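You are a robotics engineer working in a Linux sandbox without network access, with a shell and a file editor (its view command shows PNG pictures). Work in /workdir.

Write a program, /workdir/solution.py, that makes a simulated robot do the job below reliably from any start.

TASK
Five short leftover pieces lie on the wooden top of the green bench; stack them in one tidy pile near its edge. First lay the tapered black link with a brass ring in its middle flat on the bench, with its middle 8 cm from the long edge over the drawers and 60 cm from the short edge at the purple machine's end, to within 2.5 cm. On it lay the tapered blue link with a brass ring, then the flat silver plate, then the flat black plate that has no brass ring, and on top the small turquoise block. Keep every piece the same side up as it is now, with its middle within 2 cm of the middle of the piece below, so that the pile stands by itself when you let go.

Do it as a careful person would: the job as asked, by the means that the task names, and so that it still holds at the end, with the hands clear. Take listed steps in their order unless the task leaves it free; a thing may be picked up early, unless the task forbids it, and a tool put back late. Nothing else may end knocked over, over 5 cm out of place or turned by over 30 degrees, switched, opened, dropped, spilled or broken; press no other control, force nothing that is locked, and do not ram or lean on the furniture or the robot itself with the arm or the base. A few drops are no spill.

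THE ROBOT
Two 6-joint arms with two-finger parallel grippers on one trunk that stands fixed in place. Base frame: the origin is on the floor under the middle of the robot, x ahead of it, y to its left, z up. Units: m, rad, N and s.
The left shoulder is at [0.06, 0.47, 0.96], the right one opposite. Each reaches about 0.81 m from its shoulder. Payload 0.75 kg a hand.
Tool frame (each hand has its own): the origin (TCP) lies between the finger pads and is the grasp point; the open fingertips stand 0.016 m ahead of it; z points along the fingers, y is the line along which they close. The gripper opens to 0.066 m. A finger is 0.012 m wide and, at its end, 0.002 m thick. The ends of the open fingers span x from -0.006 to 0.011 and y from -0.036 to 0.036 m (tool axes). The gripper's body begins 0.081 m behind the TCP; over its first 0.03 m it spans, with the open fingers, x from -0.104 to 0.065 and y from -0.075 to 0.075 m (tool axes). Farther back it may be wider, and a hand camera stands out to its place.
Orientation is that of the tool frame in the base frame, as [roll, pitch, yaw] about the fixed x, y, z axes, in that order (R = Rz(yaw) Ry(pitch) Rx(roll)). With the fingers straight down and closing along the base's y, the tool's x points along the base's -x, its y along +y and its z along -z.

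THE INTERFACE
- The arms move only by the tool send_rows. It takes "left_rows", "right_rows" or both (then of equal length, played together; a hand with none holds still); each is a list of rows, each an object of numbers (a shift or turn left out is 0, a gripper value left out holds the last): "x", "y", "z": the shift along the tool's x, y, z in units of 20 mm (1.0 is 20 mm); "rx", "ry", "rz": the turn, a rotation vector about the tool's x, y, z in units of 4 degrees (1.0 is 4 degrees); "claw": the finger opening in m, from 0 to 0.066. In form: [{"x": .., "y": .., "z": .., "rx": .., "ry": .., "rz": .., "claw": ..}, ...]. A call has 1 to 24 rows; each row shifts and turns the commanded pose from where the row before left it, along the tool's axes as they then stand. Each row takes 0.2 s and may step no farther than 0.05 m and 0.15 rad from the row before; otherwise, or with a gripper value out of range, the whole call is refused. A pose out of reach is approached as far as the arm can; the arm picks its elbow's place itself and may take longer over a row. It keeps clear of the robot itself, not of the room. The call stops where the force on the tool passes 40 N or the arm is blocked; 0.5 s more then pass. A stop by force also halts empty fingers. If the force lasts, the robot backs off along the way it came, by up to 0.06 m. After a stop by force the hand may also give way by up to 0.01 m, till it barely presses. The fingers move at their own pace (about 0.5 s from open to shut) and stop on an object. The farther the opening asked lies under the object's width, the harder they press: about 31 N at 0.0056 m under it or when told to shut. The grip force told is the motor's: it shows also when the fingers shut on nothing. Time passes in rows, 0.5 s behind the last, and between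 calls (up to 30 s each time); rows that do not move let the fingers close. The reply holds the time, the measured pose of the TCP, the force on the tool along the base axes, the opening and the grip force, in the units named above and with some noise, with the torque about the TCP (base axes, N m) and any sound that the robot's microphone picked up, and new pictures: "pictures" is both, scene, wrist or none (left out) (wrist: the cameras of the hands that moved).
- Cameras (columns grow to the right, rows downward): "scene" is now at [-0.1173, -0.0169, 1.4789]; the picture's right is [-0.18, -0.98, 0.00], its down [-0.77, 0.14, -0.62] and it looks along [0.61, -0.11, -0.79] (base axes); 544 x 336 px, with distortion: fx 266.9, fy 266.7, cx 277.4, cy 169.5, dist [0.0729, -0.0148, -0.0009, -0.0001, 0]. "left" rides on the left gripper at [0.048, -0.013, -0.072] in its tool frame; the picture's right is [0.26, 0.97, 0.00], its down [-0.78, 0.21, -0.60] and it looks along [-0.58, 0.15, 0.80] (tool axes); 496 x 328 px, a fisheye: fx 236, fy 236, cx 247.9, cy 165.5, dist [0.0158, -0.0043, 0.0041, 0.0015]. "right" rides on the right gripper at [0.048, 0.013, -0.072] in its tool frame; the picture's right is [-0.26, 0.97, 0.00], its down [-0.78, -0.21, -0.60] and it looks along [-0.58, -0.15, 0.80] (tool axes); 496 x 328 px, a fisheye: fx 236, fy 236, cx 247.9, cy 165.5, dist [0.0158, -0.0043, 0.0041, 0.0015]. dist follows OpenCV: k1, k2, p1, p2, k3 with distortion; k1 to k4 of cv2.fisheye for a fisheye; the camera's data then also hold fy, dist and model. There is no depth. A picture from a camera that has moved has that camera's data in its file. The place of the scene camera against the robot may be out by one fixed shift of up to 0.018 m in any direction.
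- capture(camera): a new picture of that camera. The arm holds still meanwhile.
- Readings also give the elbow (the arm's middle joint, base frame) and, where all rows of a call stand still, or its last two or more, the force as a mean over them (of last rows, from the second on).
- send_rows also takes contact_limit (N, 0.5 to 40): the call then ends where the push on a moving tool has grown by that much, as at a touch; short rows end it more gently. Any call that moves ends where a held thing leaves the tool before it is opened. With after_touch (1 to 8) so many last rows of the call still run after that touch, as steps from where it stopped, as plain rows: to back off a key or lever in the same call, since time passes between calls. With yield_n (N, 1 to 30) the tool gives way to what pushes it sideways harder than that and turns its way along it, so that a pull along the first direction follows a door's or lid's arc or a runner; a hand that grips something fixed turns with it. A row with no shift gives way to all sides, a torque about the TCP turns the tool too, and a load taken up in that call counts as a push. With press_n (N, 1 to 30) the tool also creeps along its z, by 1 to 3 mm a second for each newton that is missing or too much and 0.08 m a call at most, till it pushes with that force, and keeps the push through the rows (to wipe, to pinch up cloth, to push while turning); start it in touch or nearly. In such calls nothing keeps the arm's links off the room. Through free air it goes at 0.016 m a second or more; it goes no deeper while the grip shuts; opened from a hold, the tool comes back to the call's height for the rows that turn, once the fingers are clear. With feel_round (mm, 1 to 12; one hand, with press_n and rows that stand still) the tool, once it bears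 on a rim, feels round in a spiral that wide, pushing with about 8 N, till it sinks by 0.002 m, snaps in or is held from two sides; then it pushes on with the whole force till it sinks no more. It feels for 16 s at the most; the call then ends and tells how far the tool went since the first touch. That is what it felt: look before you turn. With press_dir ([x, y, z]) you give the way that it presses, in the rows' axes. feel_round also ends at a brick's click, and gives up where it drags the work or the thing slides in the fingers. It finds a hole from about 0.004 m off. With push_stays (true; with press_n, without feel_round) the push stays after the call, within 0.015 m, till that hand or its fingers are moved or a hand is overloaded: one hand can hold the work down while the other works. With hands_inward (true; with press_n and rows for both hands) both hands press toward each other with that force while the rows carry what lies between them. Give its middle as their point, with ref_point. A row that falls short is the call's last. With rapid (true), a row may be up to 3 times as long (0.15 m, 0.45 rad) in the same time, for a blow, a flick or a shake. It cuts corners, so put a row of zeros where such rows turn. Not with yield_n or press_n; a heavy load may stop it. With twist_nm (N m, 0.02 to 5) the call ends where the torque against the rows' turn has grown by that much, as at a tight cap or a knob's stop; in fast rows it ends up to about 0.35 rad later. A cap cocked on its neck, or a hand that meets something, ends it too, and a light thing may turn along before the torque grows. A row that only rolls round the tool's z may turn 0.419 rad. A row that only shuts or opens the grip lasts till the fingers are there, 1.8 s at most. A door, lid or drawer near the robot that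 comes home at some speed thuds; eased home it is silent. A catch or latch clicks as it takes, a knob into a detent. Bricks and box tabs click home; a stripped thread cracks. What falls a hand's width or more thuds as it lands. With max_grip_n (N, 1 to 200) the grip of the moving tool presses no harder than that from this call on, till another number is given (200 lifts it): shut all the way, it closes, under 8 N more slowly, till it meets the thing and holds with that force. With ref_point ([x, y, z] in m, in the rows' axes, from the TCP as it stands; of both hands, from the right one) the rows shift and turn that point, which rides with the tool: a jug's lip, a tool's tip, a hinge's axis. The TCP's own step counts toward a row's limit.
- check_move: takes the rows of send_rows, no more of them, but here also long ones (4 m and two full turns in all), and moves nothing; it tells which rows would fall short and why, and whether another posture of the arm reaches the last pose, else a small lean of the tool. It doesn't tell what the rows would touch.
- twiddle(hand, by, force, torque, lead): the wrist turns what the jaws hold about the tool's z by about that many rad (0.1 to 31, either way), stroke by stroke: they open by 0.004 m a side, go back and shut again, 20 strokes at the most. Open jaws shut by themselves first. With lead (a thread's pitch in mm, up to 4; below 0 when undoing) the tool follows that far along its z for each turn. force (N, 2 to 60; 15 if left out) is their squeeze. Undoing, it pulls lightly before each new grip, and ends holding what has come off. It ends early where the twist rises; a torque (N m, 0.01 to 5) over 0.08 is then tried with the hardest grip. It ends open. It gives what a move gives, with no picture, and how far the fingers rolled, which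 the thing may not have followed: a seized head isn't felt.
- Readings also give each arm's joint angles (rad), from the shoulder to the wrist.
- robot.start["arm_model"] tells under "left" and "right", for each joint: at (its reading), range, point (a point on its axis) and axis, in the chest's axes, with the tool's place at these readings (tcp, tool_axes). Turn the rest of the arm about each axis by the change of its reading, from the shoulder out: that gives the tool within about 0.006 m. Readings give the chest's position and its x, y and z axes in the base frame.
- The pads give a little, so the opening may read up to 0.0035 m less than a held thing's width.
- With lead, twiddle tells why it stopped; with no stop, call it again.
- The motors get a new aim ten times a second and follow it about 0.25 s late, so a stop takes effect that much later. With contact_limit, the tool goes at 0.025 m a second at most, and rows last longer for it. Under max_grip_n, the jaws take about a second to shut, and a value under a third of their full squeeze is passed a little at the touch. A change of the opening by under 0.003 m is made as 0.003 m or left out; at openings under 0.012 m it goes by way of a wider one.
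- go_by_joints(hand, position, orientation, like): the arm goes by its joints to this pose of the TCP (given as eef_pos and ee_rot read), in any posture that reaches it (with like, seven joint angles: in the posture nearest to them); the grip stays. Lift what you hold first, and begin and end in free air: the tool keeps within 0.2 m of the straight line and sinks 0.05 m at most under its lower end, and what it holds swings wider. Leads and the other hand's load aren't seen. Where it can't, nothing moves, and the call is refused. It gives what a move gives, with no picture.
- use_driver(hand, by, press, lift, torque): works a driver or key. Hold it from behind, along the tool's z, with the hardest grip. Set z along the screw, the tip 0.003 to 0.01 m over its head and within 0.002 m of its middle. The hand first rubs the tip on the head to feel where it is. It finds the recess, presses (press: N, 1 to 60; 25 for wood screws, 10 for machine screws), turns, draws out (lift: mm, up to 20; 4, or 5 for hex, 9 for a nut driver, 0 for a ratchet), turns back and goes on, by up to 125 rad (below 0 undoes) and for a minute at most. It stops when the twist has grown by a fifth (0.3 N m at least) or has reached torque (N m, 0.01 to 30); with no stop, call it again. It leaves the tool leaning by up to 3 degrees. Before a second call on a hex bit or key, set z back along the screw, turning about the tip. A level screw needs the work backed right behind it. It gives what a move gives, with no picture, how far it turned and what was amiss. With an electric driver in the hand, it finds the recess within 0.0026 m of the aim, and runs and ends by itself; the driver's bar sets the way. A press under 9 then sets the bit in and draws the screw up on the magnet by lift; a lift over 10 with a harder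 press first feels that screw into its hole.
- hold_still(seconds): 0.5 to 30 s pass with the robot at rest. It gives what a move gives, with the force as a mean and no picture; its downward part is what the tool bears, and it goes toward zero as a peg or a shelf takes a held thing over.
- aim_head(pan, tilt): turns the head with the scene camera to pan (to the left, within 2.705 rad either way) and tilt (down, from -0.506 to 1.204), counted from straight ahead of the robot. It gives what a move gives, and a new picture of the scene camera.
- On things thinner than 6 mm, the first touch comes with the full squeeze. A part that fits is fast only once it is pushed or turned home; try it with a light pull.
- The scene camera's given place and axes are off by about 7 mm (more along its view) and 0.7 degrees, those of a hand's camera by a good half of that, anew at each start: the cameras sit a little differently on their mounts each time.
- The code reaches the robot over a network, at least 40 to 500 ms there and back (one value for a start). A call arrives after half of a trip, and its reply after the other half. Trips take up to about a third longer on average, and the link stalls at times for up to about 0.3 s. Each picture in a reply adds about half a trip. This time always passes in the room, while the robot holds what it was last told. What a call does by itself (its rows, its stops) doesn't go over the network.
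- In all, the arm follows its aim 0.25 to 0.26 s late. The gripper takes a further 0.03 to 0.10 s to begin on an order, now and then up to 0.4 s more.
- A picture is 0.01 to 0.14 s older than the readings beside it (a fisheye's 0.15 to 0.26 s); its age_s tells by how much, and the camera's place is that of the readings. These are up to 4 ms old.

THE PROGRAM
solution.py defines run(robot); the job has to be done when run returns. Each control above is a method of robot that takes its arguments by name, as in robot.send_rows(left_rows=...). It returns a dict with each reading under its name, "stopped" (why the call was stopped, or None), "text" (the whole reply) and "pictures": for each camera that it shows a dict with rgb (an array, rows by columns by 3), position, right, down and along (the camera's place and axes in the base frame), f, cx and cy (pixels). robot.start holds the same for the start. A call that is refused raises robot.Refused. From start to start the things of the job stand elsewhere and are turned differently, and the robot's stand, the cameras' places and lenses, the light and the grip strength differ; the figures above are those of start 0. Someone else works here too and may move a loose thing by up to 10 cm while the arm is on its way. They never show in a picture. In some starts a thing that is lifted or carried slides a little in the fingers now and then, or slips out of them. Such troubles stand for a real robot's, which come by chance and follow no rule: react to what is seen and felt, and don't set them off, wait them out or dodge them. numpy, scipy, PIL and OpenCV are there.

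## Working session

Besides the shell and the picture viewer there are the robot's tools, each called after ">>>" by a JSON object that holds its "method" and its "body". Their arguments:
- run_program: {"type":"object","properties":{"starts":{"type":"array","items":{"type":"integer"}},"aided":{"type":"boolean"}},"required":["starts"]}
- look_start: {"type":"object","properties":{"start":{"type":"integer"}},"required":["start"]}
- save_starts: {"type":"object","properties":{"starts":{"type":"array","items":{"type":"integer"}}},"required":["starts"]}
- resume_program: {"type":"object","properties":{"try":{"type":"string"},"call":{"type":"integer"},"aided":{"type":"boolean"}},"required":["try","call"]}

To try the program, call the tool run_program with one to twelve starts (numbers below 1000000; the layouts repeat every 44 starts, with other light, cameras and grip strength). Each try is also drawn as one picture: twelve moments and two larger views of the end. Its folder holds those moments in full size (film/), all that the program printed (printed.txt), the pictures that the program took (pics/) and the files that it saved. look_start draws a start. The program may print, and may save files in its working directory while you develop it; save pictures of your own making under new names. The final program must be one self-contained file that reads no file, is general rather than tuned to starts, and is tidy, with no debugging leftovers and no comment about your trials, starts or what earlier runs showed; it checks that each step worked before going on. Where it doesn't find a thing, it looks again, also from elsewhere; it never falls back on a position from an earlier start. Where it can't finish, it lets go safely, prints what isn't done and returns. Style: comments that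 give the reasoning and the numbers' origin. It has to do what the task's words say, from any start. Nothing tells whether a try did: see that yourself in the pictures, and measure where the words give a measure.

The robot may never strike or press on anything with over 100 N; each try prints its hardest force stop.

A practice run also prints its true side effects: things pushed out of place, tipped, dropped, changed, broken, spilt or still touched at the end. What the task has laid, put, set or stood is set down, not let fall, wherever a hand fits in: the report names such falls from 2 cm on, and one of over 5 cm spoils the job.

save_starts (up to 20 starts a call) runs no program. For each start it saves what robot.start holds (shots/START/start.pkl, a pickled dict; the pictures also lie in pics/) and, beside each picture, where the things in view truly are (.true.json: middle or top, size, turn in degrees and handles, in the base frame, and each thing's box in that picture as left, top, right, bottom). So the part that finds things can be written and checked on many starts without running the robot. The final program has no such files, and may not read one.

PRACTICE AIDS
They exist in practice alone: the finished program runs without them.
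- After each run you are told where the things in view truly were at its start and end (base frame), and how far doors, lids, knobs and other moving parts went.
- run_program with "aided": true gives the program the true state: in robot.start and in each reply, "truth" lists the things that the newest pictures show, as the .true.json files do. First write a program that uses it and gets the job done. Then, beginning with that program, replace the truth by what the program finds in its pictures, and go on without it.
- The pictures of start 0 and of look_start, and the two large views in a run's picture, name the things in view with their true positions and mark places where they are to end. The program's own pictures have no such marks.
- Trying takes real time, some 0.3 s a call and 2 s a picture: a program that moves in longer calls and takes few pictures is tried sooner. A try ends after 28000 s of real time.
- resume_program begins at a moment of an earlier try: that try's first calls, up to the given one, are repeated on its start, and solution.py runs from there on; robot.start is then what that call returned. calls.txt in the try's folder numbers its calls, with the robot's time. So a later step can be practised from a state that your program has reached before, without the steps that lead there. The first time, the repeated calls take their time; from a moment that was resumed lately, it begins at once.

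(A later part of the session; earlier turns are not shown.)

View /workdir/runs/020_start20/film.png

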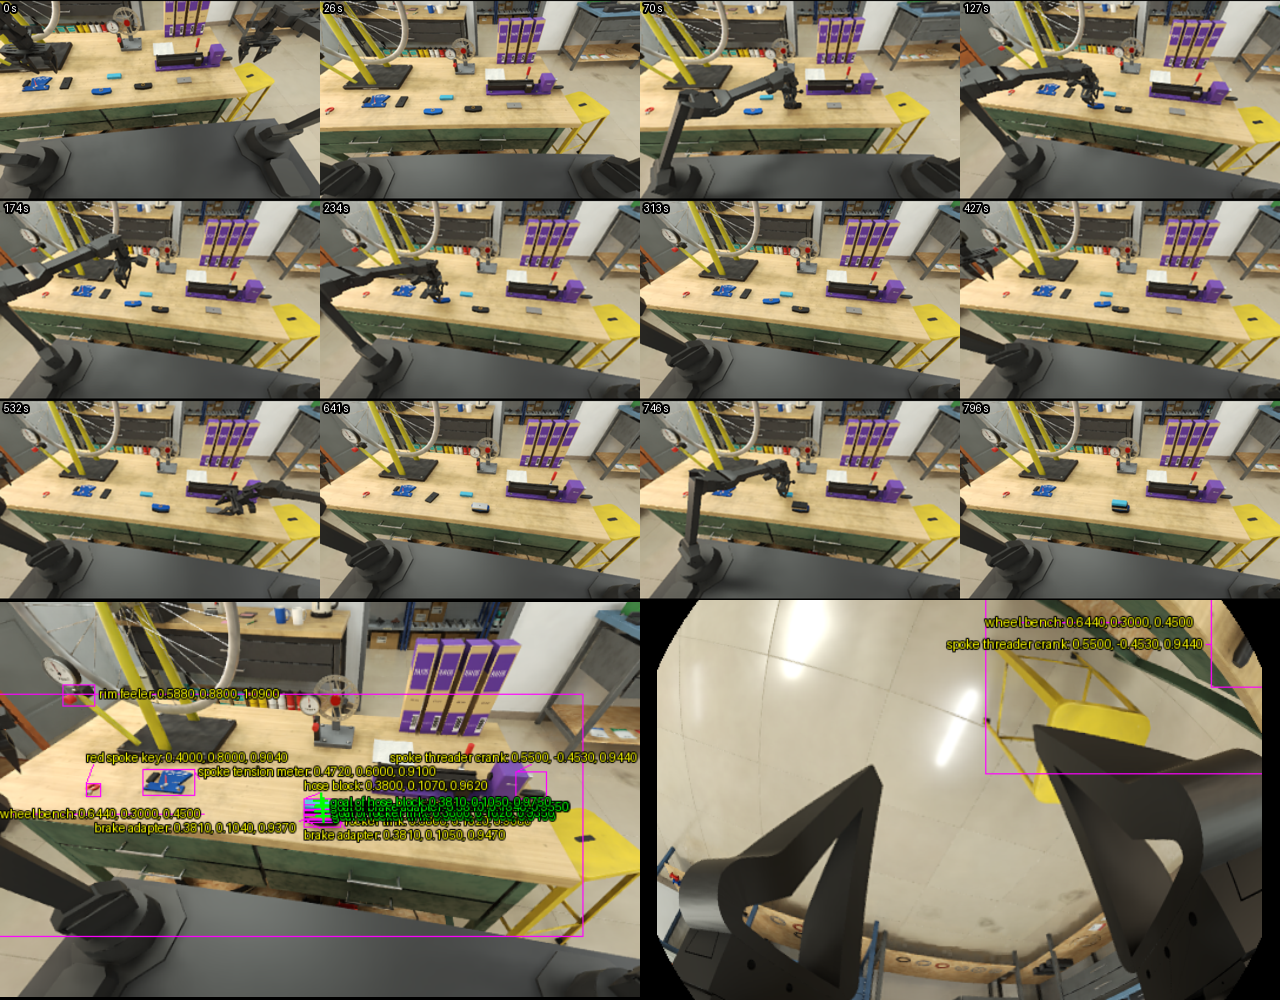

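View /workdir/runs/020_start26/film.png

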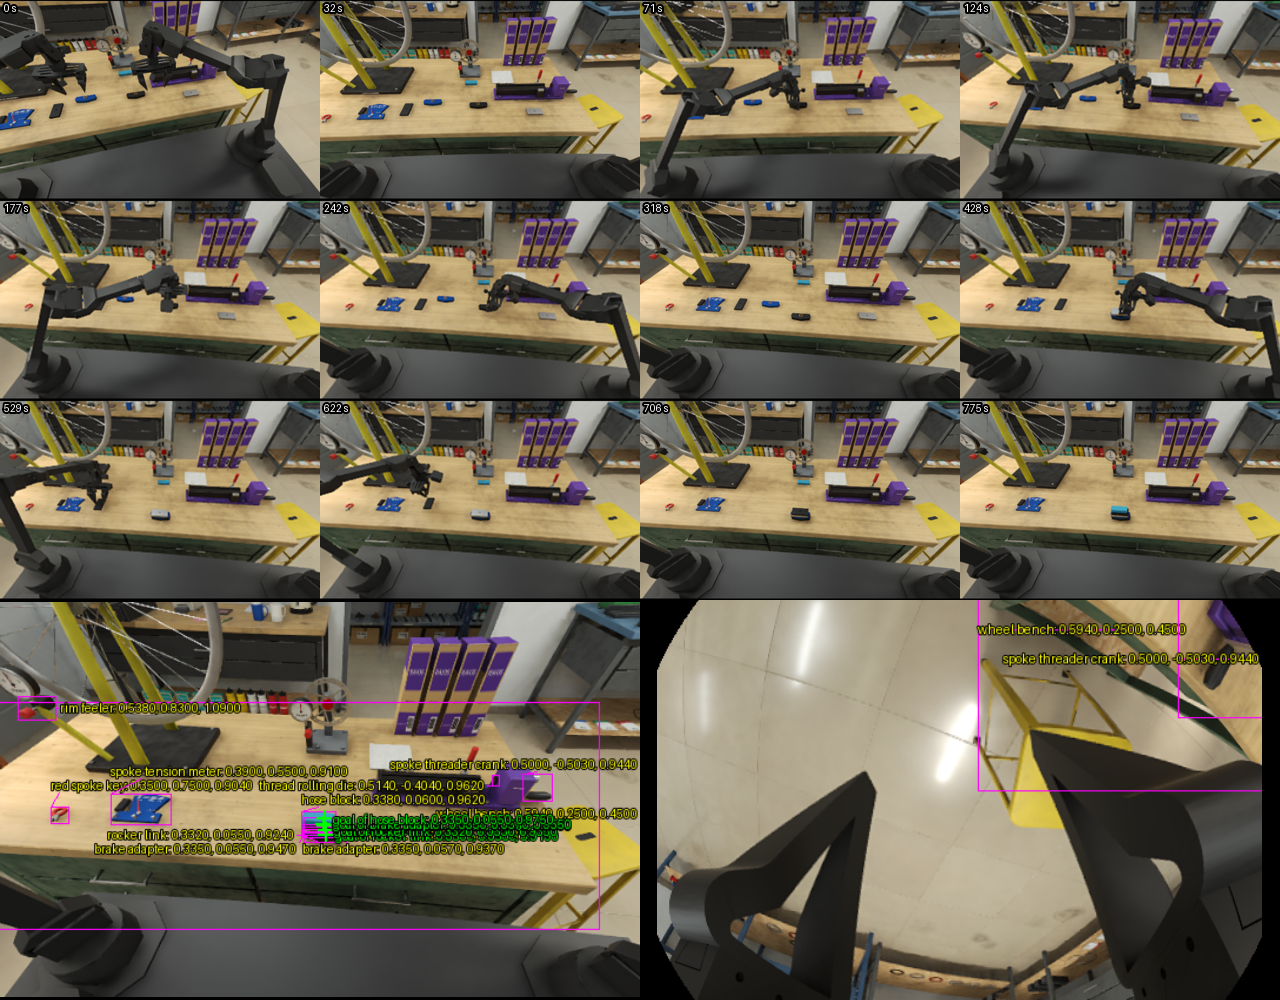

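```bash
cd /workdir && sed -n 420,830p solution.py
```

```text
    grid = centre + np.stack([*np.meshgrid(ticks, ticks), np.zeros((len(ticks),) * 2)], -1)
    uv, shows = view.pixels(camera.inverse()(grid))
    shows[shows] = ~hidden(screens, camera.p, grid[shows])
    return grid, view.sample(image, uv), shows


Match = namedtuple("Match", "pose contrast shown")


def match(view, camera, image, solid, around, radius, yaws, cell, screens=(), avoid=()):
    """Where a solid lying flat within radius of the pose `around` best fits the image.

    The contrast is the image's mean on the solid's top less that in a band round its silhouette:
    1 for a perfect patch, 0 for an even area.  The sides, which may mirror the wood, and what
    doesn't show count for nothing; `shown` is the share of the top that does.
    """
    band_cells = round((40 if solid is BENCH else 9) * MM / cell)
    half_cells = round(1.3 * np.abs(solid.corners).max() / cell) + band_cells
    height = solid.corners[:, 2].max()
    middle = around.p + UP * height
    disc = cv2.getStructuringElement(cv2.MORPH_ELLIPSE, (2 * band_cells + 1,) * 2)
    grid, values, shows = top_view(view, camera, image, middle, radius + half_cells * cell, cell,
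                                   screens)
    if solid is not BENCH:
        shows &= BENCH.distance(grid * (1, 1, 0)) < MM
    evidence = ((values - 0.5) * shows).astype(np.float32)
    allowed = np.linalg.norm(grid - middle, axis=-1) <= radius
    for place in avoid:
        allowed &= np.linalg.norm((grid - place)[..., :2], axis=-1) > 25 * MM
    best = -np.inf, Match(around, 0.0, 0.0)
    if camera.p[2] < middle[2] + 10 * MM:       # its top doesn't show from there
        return best[1]
    for yaw in yaws:
        sight = flat(around.p, yaw)(solid.corners) - camera.p
        shadow = camera.p + sight * ((middle - camera.p)[2] / sight[:, 2:])
        outline = (((shadow - middle)[:, :2] / cell + half_cells) * 16).astype(np.int32)
        face, whole = (cv2.fillConvexPoly(np.zeros((2 * half_cells + 1,) * 2, np.float32),
                                          cv2.convexHull(corners), 1, shift=4)
                       for corners in (outline[solid.corners[:, 2] == height], outline))
        inner = face - cv2.erode(face, disc) if solid is BENCH else face
        outer = cv2.dilate(whole, disc) - whole
        score = cv2.filter2D(evidence, -1, inner / inner.sum() - outer / outer.sum(),
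                             borderType=cv2.BORDER_CONSTANT)
        at = np.unravel_index(np.where(allowed, score, -1).argmax(), score.shape)
        if score[at] > best[0]:
            seen, total = (np.array([cv2.filter2D(layer, -1, part / part.sum())[at]
                                     for part in (inner, outer)])
                           for layer in (shows.astype(np.float32), evidence))
            best = score[at], Match(flat((*grid[at][:2], around.p[2]), yaw),
                                    total / (seen + 1e-3) @ (1, -1), seen[0] * allowed[at])
    return best[1]


def shows_brass(view, camera, top):
    """Whether a ring shows in the middle of this top face.

    There, red minus blue stands 25 grey levels or more over what it is towards the ends.
    """
    spots = np.array([box((x - 7, x, x + 7), (-7, 0, 7), [0]) for x in (-25, 0, 25)]) * MM
    colours = view.sample(view.rgb, view.pixels(camera.inverse()(top(spots)))[0]).mean(1)
    return (colours[:, 0] - colours[:, 2]) @ (-0.5, 1, -0.5) > 13


# ---------------------------------------------------------------- the arms

class Setback(Exception):
    """A step didn't go as meant; the job lets go, looks again and plans anew."""


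FINGERS_DOWN = np.diag([-1.0, 1.0, -1.0])
JOINTS = np.arange(6)
# The ranges of the arm model less 0.04 rad, in this program's angles: waist (kept to the front),
# shoulder, elbow (0 is straight), forearm roll, wrist pitch, tool roll.
JOINT_MIN = np.array([-1.6, -1.56, 0.04, -3.01, 0.1, -3.01])
JOINT_MAX = np.array([1.6, 1.37, 2.86, 3.01, 2.15, 3.01])
STRAIGHTEST = 0.25      # elbow angle that leaves 5 mm of reach
# How far a joint's lag may stray from the typical one; one that falls further short is blocked.
LAG_SPREAD = np.array([[6, 15, 12, 8, 10, 10], [6, 10, 10, 8, 10, 10]]) * 1e-3
# The readings' error acts like an offset of about 1.5 degrees in each joint, plus the centimetre
# by which the head camera misplaces the robot.  It drifts by so much for each rad gone.
ARM_ERROR = np.repeat([1.5 * DEG, 1.5 * DEG, 10 * MM], 3)
ARM_DRIFT = np.repeat([0.15 * DEG, 0.45 * DEG, 1 * MM], 3)


def typical_lag(joints):
    """How far the command has to lead each joint (rad) when it turns down and when it turns up.

    Friction and gravity add up when shoulder and elbow lift the hand, else they nearly cancel.
    """
    lifting = -26 - 32 * np.sin(joints[1])
    return np.array([[-3, lifting, -15, -3, -4, -3], [4, -3, 2, 3, 5, 4]]) * 1e-3


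def leeway(joints):
    """How far the joints stay from the ends of their ranges."""
    return np.minimum(joints - JOINT_MIN, JOINT_MAX - joints).min()


class Arm:
    """One arm: its kinematics, where its hand truly is, and moves that allow for friction."""

    def __init__(self, robot, side):
        self.robot, self.side = robot, side
        model = robot.start["arm_model"][side]
        chain = np.array([*np.array(model["point"])[[1, 3, 5]], model["tcp"]])
        self.shoulder = chain[0] + robot.start["chest position"]
        self.upper, self.fore, self.wrist = np.linalg.norm(np.diff(chain, axis=0), axis=1)
        self.stand = Pose()         # the robot's base in the bench's frame
        self.load = None            # the held piece, as a Body in the tool's frame
        self._read(robot.start)
        self.command, self.seen_at = self.joints, self.joints
        self.way = np.ones(6, int)              # 1 where a joint last turned up
        self.extra_lag = np.zeros((2, 6))       # learnt on the way, on top of the typical lag
        self.camera = Estimate(lambda state: self._hand_at(state) @ self.mount, ARM_ERROR)
        self.mount = self.forward(self.joints).inverse() @ View(robot.start["pictures"][side]).told
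        # Parked, the hand is drawn in, high, and out of the head camera's way.
        outward = np.sign(self.shoulder[1])
        self.parked = self.inverse(Pose(self.shoulder + (0.17, 0.23 * outward, 0.17),
                                        rot_z(0.9 * outward) @ FINGERS_DOWN))

    @property
    def holding(self):
        return self.load is not None and self.opening > 15 * MM     # half the narrowest piece

    def forward(self, joints):
        """The tool's pose in the base frame."""
        upper = rot_z(joints[0]) @ rot_y(joints[1])
        fore = upper @ rot_y(joints[2])
        tool = fore @ rot_z(joints[3]) @ rot_y(joints[4]) @ rot_z(joints[5])
        return Pose(self.shoulder + self.upper * upper[:, 2] + self.fore * fore[:, 2]
                    + self.wrist * tool[:, 2], tool)

    def inverse(self, tool, straightest=0.0):
        """Joints, elbow up, for a pose in the base frame; one too far out is drawn in level."""
        x, y, z = tool.p - self.wrist * tool.R[:, 2] - self.shoulder
        a, b = self.upper, self.fore
        cosine = min((x * x + y * y + z * z - a * a - b * b) / (2 * a * b), np.cos(straightest))
        elbow = np.arccos(cosine)
        shoulder = np.arccos(z / np.sqrt(a * a + b * b + 2 * a * b * cosine)) \
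            - np.arctan2(b * np.sin(elbow), a + b * cosine)
        waist = np.arctan2(y, x)
        rest = (rot_z(waist) @ rot_y(shoulder + elbow)).T @ tool.R
        return np.array([waist, shoulder, elbow, np.arctan2(rest[1, 2], rest[0, 2]),
                         np.arccos(rest[2, 2]), np.arctan2(rest[2, 1], -rest[2, 0])])

    def _hand_at(self, error, joints=None):
        joints = self.joints if joints is None else joints
        return (self.stand @ self.forward(joints + error[:6])).shifted(error[6:])

    def hand(self, joints=None):
        """Where the tool truly is, now or at these readings."""
        return self._hand_at(self.camera.state, joints)

    def joints_for(self, hand):
        """The readings at which the tool truly has this pose, or comes near it."""
        error = self.camera.state
        joints = self.inverse(self.stand.inverse() @ hand.shifted(-error[6:]),
                              STRAIGHTEST + max(error[2], 0))
        return np.clip(joints - error[:6], JOINT_MIN, JOINT_MAX)

    def reachable(self, hand):
        return self.hand(self.joints_for(hand))

    def _read(self, reply):
        turn = Rotation.from_euler("xyz", reply[self.side + "_ee_rot"]).as_matrix()
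        self.joints = self.inverse(Pose(reply[self.side + "_eef_pos"], turn))
        self.opening = reply[self.side + "_opening"]
        self.reply = reply

    def _send(self, commands, claw=None, **options):
        """Command the joints through these angles, in rows well inside the robot's limits.

        False after a false stop: with the elbow under 1 rad, friction alone can read as 40 N.
        """
        rows, pose = [], self.forward(self.command)
        for start, end in zip([self.command] + commands, commands):
            step = self.forward(end).minus(pose)
            count = 1 + int(max(np.linalg.norm(step[:3]) / 0.04, np.linalg.norm(step[3:]) / 0.13))
            for joints in np.linspace(start, end, count + 1)[1:]:
                last, pose = pose, self.forward(joints)
                shift, turn = pose.minus(last).reshape(2, 3) @ last.R
                rows.append(dict(zip(("x", "y", "z", "rx", "ry", "rz"),
                                     [*shift / (20 * MM), *turn / (4 * DEG)])))
        if claw is not None:
            rows[0]["claw"] = claw
        for first in range(0, len(rows), 24):
            self._read(self.robot.send_rows(**{self.side + "_rows": rows[first:first + 24]},
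                                            **options))
            if stopped := self.reply["stopped"]:
                self._pin(self.joints)
                if "force on the tool" in stopped and self.joints[2] < 1:
                    return False
                raise Setback(stopped)
        self.command = commands[-1]
        return True

    def _pin(self, command):
        """Set the command outright: the errors of relative rows add up, and a stop shifts it."""
        self.command, tool = command, self.forward(command)
        with suppress(self.robot.Refused):
            self._read(self.robot.go_by_joints(
                hand=self.side, position=list(tool.p), like=self.reply[self.side + "_joint angles"],
                orientation=list(Rotation.from_matrix(tool.R).as_euler("xyz"))))

    def _rest(self, rows, **options):
        for _ in range(3):
            if self._send([self.command] * rows, **options):
                return
        raise Setback(f"the {self.side} hand is pressed against something")

    def _led(self, joints):
        """The command that brings each joint there, turning the way that it last did."""
        return joints + (typical_lag(joints) + self.extra_lag)[self.way, JOINTS]

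    def _drive(self, path, learn=True, stalls=0):
        """Take the joints along a path; after a false stop go on, unless they keep stalling."""
        start = held = self.joints
        command, moved, commands = self.command, np.zeros(6, bool), []
        for joints in path:
            turning = np.abs(joints - held) > 1.5e-3
            self.way = np.where(turning, joints > held, self.way)
            held = np.where(turning, joints, held)
            command = np.where(turning, self._led(joints), command)
            moved |= turning
            commands.append(command)
        if not self._send(commands):
            stalls += np.abs(self.joints - start).max() < 0.02
            if stalls > 2:
                raise Setback(f"the {self.side} hand is held up")
            rest = path[np.linalg.norm(path - self.joints, axis=1).argmin() + 1:]
            if len(rest):
                self._drive(rest, False, stalls)
        elif learn:
            short = moved * np.clip(held - self.joints, -0.02, 0.02)
            self.extra_lag[self.way, JOINTS] += 0.7 * short
            self.extra_lag = np.clip(self.extra_lag, -LAG_SPREAD, LAG_SPREAD)

    def follow(self, hands, learn=True):
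        """Go through these true poses of the tool, one each 0.2 s."""
        path = np.array([self.joints_for(hand) for hand in hands])
        if np.abs(np.diff([self.joints, *path], axis=0)).max() > 1:
            raise Setback(f"the {self.side} wrist would have to flip")
        self._drive(path, learn)

    def line(self, hand, step=15 * MM, learn=True):
        start = self.hand()
        change = hand.minus(start)
        count = 1 + int(max(np.linalg.norm(change[:3]) / step, np.linalg.norm(change[3:]) / 0.08))
        self.follow([start.nudged(change * share) for share in np.linspace(0, 1, count + 1)[1:]],
                    learn)

    def settle(self, hand, within=1.5 * MM):
        """Go to a pose, or as near as the arm reaches, and work off what friction leaves."""
        hand = self.reachable(hand)
        for _ in range(6):
            self.line(hand, step=8 * MM)
            miss = np.linalg.norm(self.hand().p - hand.p)
            if miss < within:
                return
        if miss > within + 5 * MM:
            raise Setback(f"the {self.side} hand is held up")

    def touch_down(self, hand):
        """Go down to a pose and on till the hand stops following; then take the push off.

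        The force readings are mostly friction, but the arm is soft (about 1 N a millimetre),
        so a step of 4 mm that it doesn't follow tells a touch, and presses only lightly.
        """
        self.line(hand.shifted(-2 * MM * UP), step=4 * MM, learn=False)
        aim = self.joints_for(hand.shifted(-2 * MM * UP))
        for depth in np.arange(6, 100, 4) * MM:
            before, last = self.hand().p[2], aim
            aim = self.joints_for(hand.shifted(-depth * UP))
            self._send([self.command + aim - last])
            if before - self.hand().p[2] < 1.2 * MM and self.hand().p[2] > hand.p[2] - depth + MM:
                break
        self._send([self._led(self.joints)])

    def swing(self, joints):
        """Go by the joints, through free air."""
        change = np.abs(joints - self.joints)
        count = 1 + int(max(change.sum() / 0.14, change[:3].sum() / 0.08))
        self._drive(np.linspace(self.joints, joints, count + 1)[1:])

    def _drawn_in(self, joints):
        """The same waist and rolls with the arm folded as when parked."""
        return np.where([0, 1, 1, 0, 1, 0], self.parked, joints)

    def reach_out(self, hand):
        """From the parked pose to a pose over the bench: turn first, so as to pass the wheel."""
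        above = self.joints_for(hand.shifted(0.07 * UP))
        self.swing(self._drawn_in(above))
        self.swing(above)
        self.line(hand, step=25 * MM)

    def park(self, rise=0.08):
        self.line(self.hand().shifted(rise * UP), step=25 * MM)
        self.swing(self._drawn_in(self.joints))
        self.swing(self.parked)
        self._pin(self.command)
        self.extra_lag = np.zeros((2, 6))

    def grip(self, opening):
        self._rest(3, claw=opening)

    def picture(self):
        """A picture after two still rows, since it is up to 0.26 s older than the readings."""
        self._rest(2, pictures="wrist")
        self.camera.loosen((np.linalg.norm(self.joints - self.seen_at) + 0.15) * ARM_DRIFT)
        self.seen_at = self.joints
        return View(self.reply["pictures"][self.side])

    def calibrate(self):
        """Find how the camera sits on the hand (up to 1 cm off) from the fingers in its picture."""
        for opening in (WIDE_OPEN, 50 * MM, 40 * MM):
            self.grip(opening)
            view, parts = self.picture(), fingers(self.opening)
            blades = [Body(*part) for part in parts[::2]]
            camera = Body(None, self.mount, [5 * MM] * 3 + [0.3 * DEG] * 3)
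            starts = [(0, 0, 0)] + box(*[(-4 * MM, 4 * MM)] * 3)
            fit = max((EdgeFit(view, camera, blades, (15, 10, 6, 4, 3, 2, 2),
                               {camera: np.r_[start, 0, 0, 0]}, parts[1::2]) for start in starts),
                      key=lambda fit: fit.merit)
            if min(fit.support.values()) > 0.55:
                self.mount = fit.pose(camera)
                return


# ---------------------------------------------------------------- what lies where

# Blur and glare shift all of a body's edges alike, so together they are worth only a few points.
EDGE_WORTH = 8

Sight = namedtuple("Sight", "pose doubt need")


class Piece:
    def __init__(self, name, solid, colour):
        self.name, self.solid, self.colour = name, solid, colour
        self.body = None        # where it lies; None till it is found and while it is held
        self.under = None       # the piece that it lies on
        self.sure = False       # whether it has been seen there
        self.flipped = False    # whether it was seen to have landed upside down
        self.attempts = []      # the failed ones, as (arm, tool pose)

    @property
    def pose(self):
        return self.body.pose

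    @property
    def top(self):
        """The pose of a piece lying squarely on this one."""
        return self.pose.shifted(UP * self.solid.size[2])

    def lay(self, pose, under=None, doubt=3 * MM):
        """Take it to lie flat at this place; the doubt holds for its middle and its ends."""
        place = (*pose.p[:2], under.top.p[2] if under else 0.0)
        sigma = doubt, doubt, 0.5 * MM if under else 1e-6, 1e-6, 1e-6, doubt / 0.05
        self.body = Body(self.solid, flat(place, pose.yaw), sigma)
        self.under, self.sure = under, False

    def failures(self):
        """The failed attempts on it where it lies now."""
        return [(arm, hand) for arm, hand in self.attempts if hand.apart(self.pose) < 25 * MM]

    def yaws(self):
        """Its yaw, and for a link, whose taper tells its two ends apart, the opposite one."""
        return self.pose.yaw + np.array((0, np.pi) if self.solid in TURNED else (0,))

    def trial(self, pose, doubt):
        """A copy of its Body with so much more doubt, and the copy's state at a pose nearby."""
        turn = wrap(pose.yaw - self.pose.yaw)
        body = Body(TURNED[self.solid] if abs(turn) > np.pi / 2 else self.solid, self.pose)
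        body.cov = self.body.cov
        body.loosen([doubt] * 2 + [1e-6] * 3 + [doubt / 0.05])
        return body, np.r_[pose.p - self.pose.p, 0, 0, wrap(turn, np.pi)]


class World:
    """The bench and the things on it, as the cameras tell them."""

    def __init__(self, robot):
        self.robot = robot
        self.pieces = [Piece(*entry) for entry in ORDER]
        self.clutter = []       # other loose things, as (solid, pose)
        self.guess, self.told = Pose(), Pose()
        # The head camera's error on its mount, then the error of the robot's guessed stand.
        self.head = Estimate(
            lambda state: self.stand(state) @ self.told @ Pose().nudged(state[:6]),
            [9 * MM] * 3 + [0.7 * DEG] * 3 + [30 * MM] * 2 + [3 * DEG])

    def stand(self, state):
        """The robot's base in the bench's frame."""
        return self.guess.nudged(np.r_[state[6:8], 0, 0, 0, state[8]])

    def lying(self):
        return [piece for piece in self.pieces if piece.body]

    def upon(self, piece):
        return next((other for other in self.lying() if other.under is piece), None)

    def uncovered(self):
        return [piece for piece in self.lying() if not self.upon(piece)]

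    def covered(self):
        return [piece for piece in self.lying() if self.upon(piece)]

    def missing(self):
        return [piece for piece in self.pieces if not piece.sure and not self.upon(piece)]

    def obstacles(self, but=None):
```

```bash
cd /workdir && sed -n 830,1240p solution.py
```

```text
    def obstacles(self, but=None):
        return FIXTURES + self.clutter + [(piece.solid, piece.pose)
                                          for piece in self.lying() if piece is not but]

    def support_at(self, place):
        """The uncovered piece, if any, on which something with its middle there would rest."""
        for piece in self.uncovered():
            level = np.array([*place[:2], piece.pose.p[2] + 5 * MM])
            if piece.solid.distance(piece.pose.inverse()(level)) < 0:
                return piece
        return None

    def head_view(self, pan, tilt=0.8):
        return View(self.robot.aim_head(pan=pan, tilt=tilt)["pictures"]["scene"])

    def _aim(self, view):
        self.told = view.told
        self.head.loosen([0.5 * MM] * 3 + [0.05 * DEG] * 3 + [0.5 * MM] * 2 + [0.05 * DEG])

    def find_bench(self):
        """Fit the bench's outline in three pictures, which between them show both its ends.

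        Its known size corrects the head camera's height and tilt, on which the 60 cm hang.
        """
        for tilt in (0.8, 0.7, 0.9):
            views = [self.head_view(pan, tilt) for pan in (-0.5, 0.55, 0.0)]
            # Any bench whose corner is within reach of the right arm, squarely or not.
            self.guess = match(views[0], views[0].told, views[0].likeness["wood"], BENCH,
                               Pose((0.3, -0.6, BENCH_HEIGHT)), 0.45,
                               np.arange(-15, 16, 1.5) * DEG, 10 * MM).pose.inverse()
            bench, support = Body(BENCH, Pose()), {}
            unsure = self.head.state, self.head.cov
            # Each round weighs all three pictures anew, so that none can lead the others astray.
            for reach in (12, 12, 10, 8, 6, 4, 3, 2, 2):
                starts = {self.head: self.head.state}
                self.head.state, self.head.cov = unsure
                for view in views:
                    self._aim(view)
                    fit = EdgeFit(view, self.head, [bench], [reach], starts, FIXTURES)
                    fit.adopt()
                    support[view] = fit.support[bench]
            if min(support.values()) > 0.5:
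                return views[::-1]
            self.head.state, self.head.cov = unsure
        raise Setback("the bench's edges can't be made out")

    def track(self, view, camera, only=None):
        """Refine the camera and the uncovered pieces near their known places; gives those seen.

        With `only`, all else in the picture is left aside, even the bench.
        """
        eye, slope = camera.pose, camera.slope(camera.state)
        spread = slope @ camera.cov @ slope.T
        screens, found = FIXTURES + [(piece.solid, piece.pose) for piece in self.covered()], {}
        for piece in [only] if only else self.uncovered():
            sight = piece.pose.p - eye.p
            distance = np.linalg.norm(sight)
            # From afar and flatter than 22 degrees a piece is only a sliver.
            if -sight[2] < 0.37 * distance - 0.02 or not view.pixels(eye.inverse()(
                    piece.pose(piece.solid.corners)))[1].any():
                continue
            # A camera's error moves the piece along the bench by more, the flatter the sight.
            lever = np.c_[np.eye(3), np.cross(np.eye(3), sight).T]
            shift = (np.eye(3) - np.outer(sight, UP) / sight[2]) @ lever
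            doubt = np.sqrt(np.trace(shift @ spread @ shift.T) + np.trace(piece.body.cov[:2, :2]))
            # Glare can turn black to grey, so on bare wood anything else counts half.
            image = view.likeness[piece.colour]
            image = image if piece.under else (image + view.likeness["any"]) / 2
            radius, cell = min(2.5 * doubt + 0.01, 0.06), max(MM, distance / 400)
            guesses = [match(view, eye, image, piece.solid, piece.pose, radius,
                             yaw + np.arange(-12, 13, 4) * DEG, cell, self.obstacles(but=piece))
                       for yaw in piece.yaws()]
            if guesses := [each for each in guesses if each.contrast > 0.3 and each.shown > 0.25]:
                guesses += [guesses[0]._replace(pose=flat(piece.pose.p, yaw))
                            for yaw in piece.yaws()]
                # A hand's camera is easily led astray, and needs no piece but the one it is after.
                least = 0.55 if only or camera is self.head else 0.7
                found[piece] = self._sight(view, camera, piece, guesses, least)
        return self._fit(view, camera, found, screens, bench=not only)

    def _sight(self, view, camera, piece, guesses, least):
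        """The guess that the edges bear out best, were the piece free to have moved by 1 cm.

        Gives that guess's pose, how far the piece may be off the map, and the share of its edges
        that a fit must meet: nearly as many as here, `least` at least, and more if it is faint.
        """
        def weigh(pose, contrast):
            body, start = piece.trial(pose, 10 * MM)
            fit = EdgeFit(view, camera, [body], (5, 4, 3, 2, 1.5), {body: start},
                          self.obstacles(but=piece))
            # The head camera stands firm, so there a clear shift is the piece's and not its own.
            moved = camera is self.head and fit.pose(body).apart(piece.pose) > 6 * MM
            need = max(fit.support[body] - 0.2, least, 1.15 - contrast)
            # On a par, a link keeps its way round.
            return (fit.merit - 2 * (body.solid is not piece.solid), contrast,
                    Sight(pose, (10 if moved else 1.5) * MM, need))

        trials = [weigh(guess.pose, guess.contrast) for guess in guesses]
        _, contrast, best = max(trials, key=lambda trial: trial[0])
        # Seen end on, its foot or the piece under it can pass for its top, shifted lengthwise.
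        trials += [weigh(best.pose @ Pose((x * MM, 0, 0)), contrast) for x in (-12, -6, 6, 12)]
        return max(trials, key=lambda trial: trial[0])[2]

    @staticmethod
    def _fit(view, camera, found, screens, bench=True):
        """Fit the sighted pieces and the bench together; gives the pieces that are borne out."""
        while True:
            bodies, starts = {}, {}
            for piece, sight in found.items():
                bodies[piece], start = piece.trial(sight.pose, sight.doubt)
                starts[bodies[piece]] = start
            # The pieces first pull the camera near enough for the bench's edge to be found.
            rough = EdgeFit(view, camera, list(bodies.values()), (5, 4, 3), starts, screens)
            starts = {part: rough.state[slot] for part, slot in rough.slots.items()}
            # They then keep to a short reach, lest they take a neighbour's edges for their own.
            reaches = [[min(reach, 2.5)] * len(bodies) + [reach] * bench
                       for reach in (8, 5, 3, 2, 1.5)]
            fit = EdgeFit(view, camera, [*bodies.values()] + [Body(BENCH, Pose())] * bench, reaches,
                          starts, screens, EDGE_WORTH)
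            proof = {piece: fit.support[body] - found[piece].need for piece, body in bodies.items()}
            # A fit that needs the camera 6 sigma from its place has taken one edge for another.
            if fit.camera_strain < 36 and min(proof.values(), default=1) > 0:
                break
            if not found:
                return set()
            del found[min(proof, key=proof.get)]
        fit.adopt()
        for piece, body in bodies.items():
            # A small change is the map's own error, so what is hidden under the piece shares it.
            change, below = (body.pose.p - piece.pose.p) * (1, 1, 0), piece.under
            while below and piece.sure and np.linalg.norm(change) < 6 * MM:
                below.body.state = below.body.state + np.r_[change, 0, 0, 0]
                below = below.under
            piece.body, piece.solid, piece.sure = body, body.solid, True
        return set(found)

    def search(self, view, camera, piece, around, radius):
        """Look for a piece on the bare bench; gives a copy of it that lies there, or None."""
        # In the pile, its own place stays ruled out: from above it would pass for one behind.
        but = None if piece.under or self.upon(piece) else piece
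        screens = self.obstacles(but)
        avoid = [other.pose.p for other in self.lying() if other is not but]
        image, copy = view.likeness[piece.colour], Piece(piece.name, piece.solid, piece.colour)
        for _ in range(3):
            # The silhouette changes with the place, so match coarsely, then again on the spot.
            copy.lay(match(view, camera.pose, image, copy.solid, around, radius,
                           np.arange(0, 180, 10) * DEG, 2.5 * MM, screens, avoid).pose)
            best = match(view, camera.pose, image, copy.solid, copy.pose, 10 * MM,
                         np.add.outer(copy.yaws(), np.arange(-9, 10, 3) * DEG).flat, 1.5 * MM,
                         screens, avoid)
            copy.lay(best.pose, doubt=10 * MM)
            # Contrast and edges add up to over 1.6 for a piece, under 1.5 for a rag or a tool.
            sight = Sight(best.pose, 0, 1.55 - best.contrast)
            if best.contrast > 0.5 and best.shown > 0.7 \
                    and shows_brass(view, camera.pose, copy.top) == (copy.solid in TURNED) \
                    and self._fit(view, camera, {copy: sight}, screens):
                return copy
            avoid.append(best.pose.p)
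        return None

    def find_fallen(self, view, camera, piece):
        """Look from close by for a piece that may have landed on another or propped against it."""
        twins = [other.pose.p for other in self.uncovered()
                 if other is not piece and other.colour == piece.colour]
        # Its apparent size tells its height; the fit then tries it tilted in every way.
        best = max((match(view, camera.pose, view.likeness[piece.colour], piece.solid,
                          flat((*piece.pose.p[:2], height), 0), 0.08, np.arange(0, 180, 10) * DEG,
                          2 * MM, FIXTURES, twins) for height in np.arange(0, 60, 8) * MM),
                   key=lambda found: found.contrast * found.shown)
        eye, fits = Body(None, camera.pose), {}
        for solid, tilt in itertools.product({piece.solid, TURNED.get(piece.solid, piece.solid)},
                                             box((-25, 0, 25), (-30, -12, 0, 12, 30), [0])):
            body = Body(solid, best.pose, [10 * MM] * 3 + [20 * DEG] * 3)
            fits[body] = EdgeFit(view, eye, [body], (15, 10, 6, 4, 3, 2, 1.5),
                                 {body: np.r_[0, 0, 0, best.pose.R @ tilt * DEG]})
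        body = max(fits, key=lambda body: fits[body].merit)
        pose, solid = fits[body].pose(body), body.solid
        ring = shows_brass(view, camera.pose, pose @ Pose(UP * solid.size[2]))
        # Where less than about half of it shows, its edges fit at any height.
        if best.contrast * best.shown < 0.4 or fits[body].support[body] < 0.7 \
                or (ring and solid not in TURNED):
            return
        piece.solid, piece.body = solid, None
        piece.lay(pose, self.support_at(pose.p), doubt=5 * MM)
        # Propped on the thinnest piece, its middle is 5 mm over the bench.
        if not piece.under and pose.p[2] > 4 * MM:
            piece.body = Body(solid, pose, [4 * MM] * 3 + [4 * DEG] * 3)
        piece.sure = True
        if best.shown > 0.9:        # else a link's ring, which is on its top, may only be hidden
            piece.flipped = solid in TURNED and not ring

    def review(self, view, camera, seen, around, radius):
        """Track the pieces in a picture, search it for the others, and add to those seen."""
        # Tracking is lenient, so it alone doesn't settle the place of a piece that is in doubt.
        doubted = self.missing()
        seen |= self.track(view, camera)
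        for piece in [piece for piece in self.pieces if piece not in seen or piece in doubted]:
            above, below = self.upon(piece), piece.under
            # A covered piece can only have been knocked out of the pile, and not far.
            area = (flat(piece.pose.p * (1, 1, 0), 0), 0.15) if above else (around, radius)
            if found := self.search(view, camera, piece, *area):
                piece.body, piece.solid = found.body, found.solid
                piece.under, piece.sure = None, True
                seen.add(piece)
                while above:
                    above.lay(above.pose, below, doubt=8 * MM)
                    seen.discard(above)
                    above, below = self.upon(above), above

    def find_clutter(self, view):
        """Box the dark or blue patches that are neither piece nor fixture, as 25 mm high."""
        cell, eye, like = 4 * MM, self.head.pose, view.likeness
        known = FIXTURES + [(piece.solid, piece.pose) for piece in self.lying()]
        grid, values, shows = top_view(view, eye, like["any"] - like["silver"],
                                       WORK_AREA.p + 3 * MM * UP, WORK_RADIUS, cell, known)
        # Blur and shadows reach 25 mm beyond the things that are known.
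        shows = cv2.erode(shows.astype(np.uint8), np.ones((13, 13), np.uint8))
        patches = shows * (values > 0.5) * (grid[..., 0] > 0.01) * (grid[..., 0] < 0.4)
        patches = cv2.morphologyEx(patches, cv2.MORPH_OPEN, np.ones((4, 4), np.uint8))
        self.clutter = []
        for outline in cv2.findContours(patches, cv2.RETR_EXTERNAL, cv2.CHAIN_APPROX_NONE)[0]:
            places = grid[outline[:, 0, 1], outline[:, 0, 0], :2] / MM
            corners = cv2.boxPoints(cv2.minAreaRect(places.astype(np.float32)))
            self.clutter.append((Solid(prism(corners, (0, 25)), 8), Pose()))

    def survey(self, views=()):
        """Bring the map up to date with the head camera, turning it for what it doesn't see."""
        goal = self.stand(self.head.state).inverse()(GOAL.p)
        ahead = np.arctan2(goal[1] - self.told.p[1], goal[0] - self.told.p[0] + 0.1)
        turned = (self.head_view(ahead + pan, tilt)
                  for pan, tilt in ((0, 0.8), (-0.35, 0.9), (0.35, 0.7)))
        seen, first = set(), None
        for view in itertools.chain(views, turned):
            first = first or view
            self._aim(view)
            self.review(view, self.head, seen, WORK_AREA, WORK_RADIUS)
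            if all(piece in seen or self.upon(piece) for piece in self.pieces):
                # Only now is it safe to take all else for clutter.
                self._aim(first)
                self.find_clutter(first)
                return
# ---------------------------------------------------------------- planning

# `hold` is the tool's pose in the piece's frame.  The open fingers come down `aside` off the
# piece's middle line, and `skew` degrees off square to it.
Grasp = namedtuple("Grasp", "arm hold opening aside skew cost")
DIP = 12 * MM           # how far friction may let a moving hand sink under its path
CARRY = 30 * MM         # covers that dip and a slide in the fingers, yet keeps a slip's fall short
DETOUR = 8.0            # cost of a stop on the way; costs of about 1 are mild drawbacks


def grasps(arm, solid, skews=(0,), asides=(0,)):
    """Grips across the piece's width.

    Leaning the hand along the piece adds up to 13 cm of reach; beyond 40 degrees the gripper's
    body would meet the bench.  A positive lean raises the camera, which then sees better.
    """
    _, width, height = solid.size
    leans = (-45, -40, -35, -30, -22, -12, 0, 12, 22, 30, 35, 40)
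    for flip, lean, skew, aside in itertools.product((0, 180), leans, skews, asides):
        turn = rot_z((flip + skew) * DEG) @ rot_y(lean * DEG) @ FINGERS_DOWN
        # The tips' lower corner ends a fifth of the piece's height, 2.5 mm or more, over its base.
        low = max(height / 5, 2.5 * MM) + TIP_HALF_WIDTH * abs(np.sin(lean * DEG))
        # The stretch of the pads that lies beside the piece is centred on it.
        pad = (height - low) / 2 / np.cos(lean * DEG)
        hold = Pose(UP * (height + low) / 2 - (TIP_AHEAD - pad) * turn[:, 2], turn)
        opening = WIDE_OPEN if skew else width + 20 * MM
        cost = (1.5 if lean > 0 else 2.5) * (lean / 40) ** 2 + 4 * (skew / 30) ** 2
        yield Grasp(arm, hold, opening, aside * MM * turn[:, 1], skew, cost + abs(aside) / 20)


def presses(arm, solid):
    """Ways to set the fingertips on the piece's top, on either side of its hole."""
    for yaw, lean in itertools.product((0, 90, 180, 270), (0, 12, 22, 30, 40)):
        turn = rot_z(yaw * DEG) @ rot_y(lean * DEG) @ FINGERS_DOWN
        tips = UP * (solid.size[2] + TIP_HALF_WIDTH * np.sin(lean * DEG))
        yield Grasp(arm, Pose(tips - TIP_AHEAD * turn[:, 2], turn), 16 * MM, np.zeros(3), 0,
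                    3 * (lean / 40) ** 2)


def backed(hand, height):
    """The tool drawn back along its fingers till it is so much higher."""
    return hand.shifted(height * hand.R[:, 2] / hand.R[2, 2])


def hand_parts(hand, opening):
    return [(solid, hand @ pose) for solid, pose in fingers(opening)] \
        + [(solid, hand) for solid in BODY]


def gap(parts, obstacles):
    """Least distance between two sets of (solid, pose), up to 3 cm; negative if they overlap."""
    points = np.vstack([pose(solid.points) for solid, pose in parts])
    least = 30 * MM
    low, high = points.min(0) - least, points.max(0) + least
    for solid, pose in obstacles:
        corners = pose(solid.corners)
        if (corners.min(0) < high).all() and (corners.max(0) > low).all():
            theirs = pose(solid.points)
            least = min(least, solid.distance(pose.inverse()(points)).min(),
                        *(part.distance(at.inverse()(theirs)).min() for part, at in parts))
    return least


def strain(arm, hand):
    """Cost of a pose for the joints: it grows near a straight elbow and near their ends."""
    joints = arm.joints_for(hand.shifted(15 * MM * UP))
    elbow = joints[2] + min(arm.camera.state[2], 0)
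    if elbow < STRAIGHTEST + 0.08 or leeway(joints) < 0.04:
        return np.inf
    return 6 * ramp(elbow, 0.8, 0.33) ** 2 + 3 * ramp(leeway(joints), 0.36, 0.04) ** 2


def cheapest(options, extra):
    """The best (cost, item), where extra(item) adds to the cost and is slow to work out."""
    best = np.inf, None
    for cost, item in sorted(options, key=lambda option: option[0]):
        if cost >= best[0]:
            break
        cost += extra(item)
        if cost < best[0]:
            best = cost, item
    return best


class Planner:
    """Ways to take one piece to a goal: straight there, or by a stop where it is gripped anew.

    A stop serves to change hands, or to bring in a piece that only a skewed grip can reach.
    Without a goal the piece is only put out of the way.
    """

    def __init__(self, world, arms, piece, goal):
        self.arms, self.piece, self.goal = arms, piece, goal
        self.obstacles = world.obstacles(but=piece)

    def crowding(self, grasp, place, gripping=False):
        """Cost of the open hand's nearness to other things, the piece itself and the bench."""
        hand = place @ grasp.hold.shifted(grasp.aside * gripping)
        parts = hand_parts(hand, grasp.opening)
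        jaws, body = parts[:-len(BODY)], parts[-len(BODY):]
        body += hand_parts(backed(hand, 40 * MM), grasp.opening)        # on its way in and out
        straddled = [(self.piece.solid, place)] if grasp.opening > self.piece.solid.size[1] else []
        rooms = np.array([gap(jaws, self.obstacles), gap(jaws, straddled),
                          gap(body, self.obstacles + [(BENCH, Pose())])])
        if gripping and grasp.skew:     # the fingers swing the piece square, and shift it by 1 cm
            swung = self.piece.solid, place @ flat((0, 0, 0), grasp.skew * DEG)
            rooms[0] = min(rooms[0], gap([swung], self.obstacles) - 10 * MM)
        if gripping and min(pose(solid.corners)[:, 2].min() for solid, pose in jaws) < 0:
            return np.inf               # at a tilted piece, a finger would meet the bench first
        tight = ramp(rooms, np.array([10, 9, 16]) * MM, np.array([1, 1, 2]) * MM)
        return np.inf if tight.max() == 1 else tight ** 2 @ (9, 4, 6)

    @cached_property
    def ends(self):
        """The goal either way round; none if the piece itself has no room there."""
        above = self.goal.shifted(3 * MM * UP)
        level = [(solid, pose) for solid, pose in self.obstacles
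                 if pose(solid.corners)[:, 2].max() > above.p[2]]
        if gap([(self.piece.solid, above)], level) < 3 * MM:
            return []
        return [self.goal, self.goal @ flat((0, 0, 0), np.pi)]

    @cached_property
    def stops(self):
        """Free places on the bench, off the pile's site, with the cost of going on from each."""
        finals = [(grasp.cost + strain(arm, end @ grasp.hold) + self.crowding(grasp, end), grasp)
                  for arm in self.arms for grasp in grasps(arm, self.piece.solid)
                  for end in (self.ends if self.goal else [])]
        finals = [final for final in finals if np.isfinite(final[0])]
        stops = []
        for x, y, yaw in itertools.product((0.08, 0.12, 0.16, 0.22), np.arange(0.3, 1.0, 0.05),
                                           (0, 45, 90, 135)):
            place = flat((x, y, 0), yaw * DEG)
            if gap([(self.piece.solid, place)], self.obstacles + [(LINK, GOAL)]) < 30 * MM:
                continue
            cost = 0.0
            if self.goal:
                cost = cheapest([(final + strain(grasp.arm, place @ grasp.hold), grasp)
                                 for final, grasp in finals],
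                                lambda grasp: self.crowding(grasp, place))[0]
            if np.isfinite(cost):
                cost += DETOUR + 4 * place.apart(GOAL)
                stops += [(cost, place), (cost, place @ flat((0, 0, 0), np.pi))]
        return stops

    def _reach(self, grasp, start, places):
        """The best of these (cost, place) for a piece that is held by this grasp at start."""
        def extra(place):
            cost = self.crowding(grasp, place)
            return cost if np.isfinite(cost) and self.route(grasp, start, place) else np.inf

        return cheapest([(cost + strain(grasp.arm, place @ grasp.hold) + 3 * place.apart(start)
                          + 2 * (self._turn(grasp, start, place) / np.pi) ** 2, place)
                         for cost, place in places], extra)

    def onward(self, grasp, start):
        """The cost of the rest of the way, and the next place for the piece."""
        best = np.inf, None
        if self.goal and not grasp.skew:
            best = self._reach(grasp, start, [(0.0, end) for end in self.ends])
        if best[0] > DETOUR:
            best = min(best, self._reach(grasp, start, self.stops), key=lambda option: option[0])
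        return best

    def choose(self):
        """The best grasp on the piece as it lies, or None."""
        start = self.piece.pose

        def extra(grasp):
            cost = self.crowding(grasp, start, gripping=True)
```

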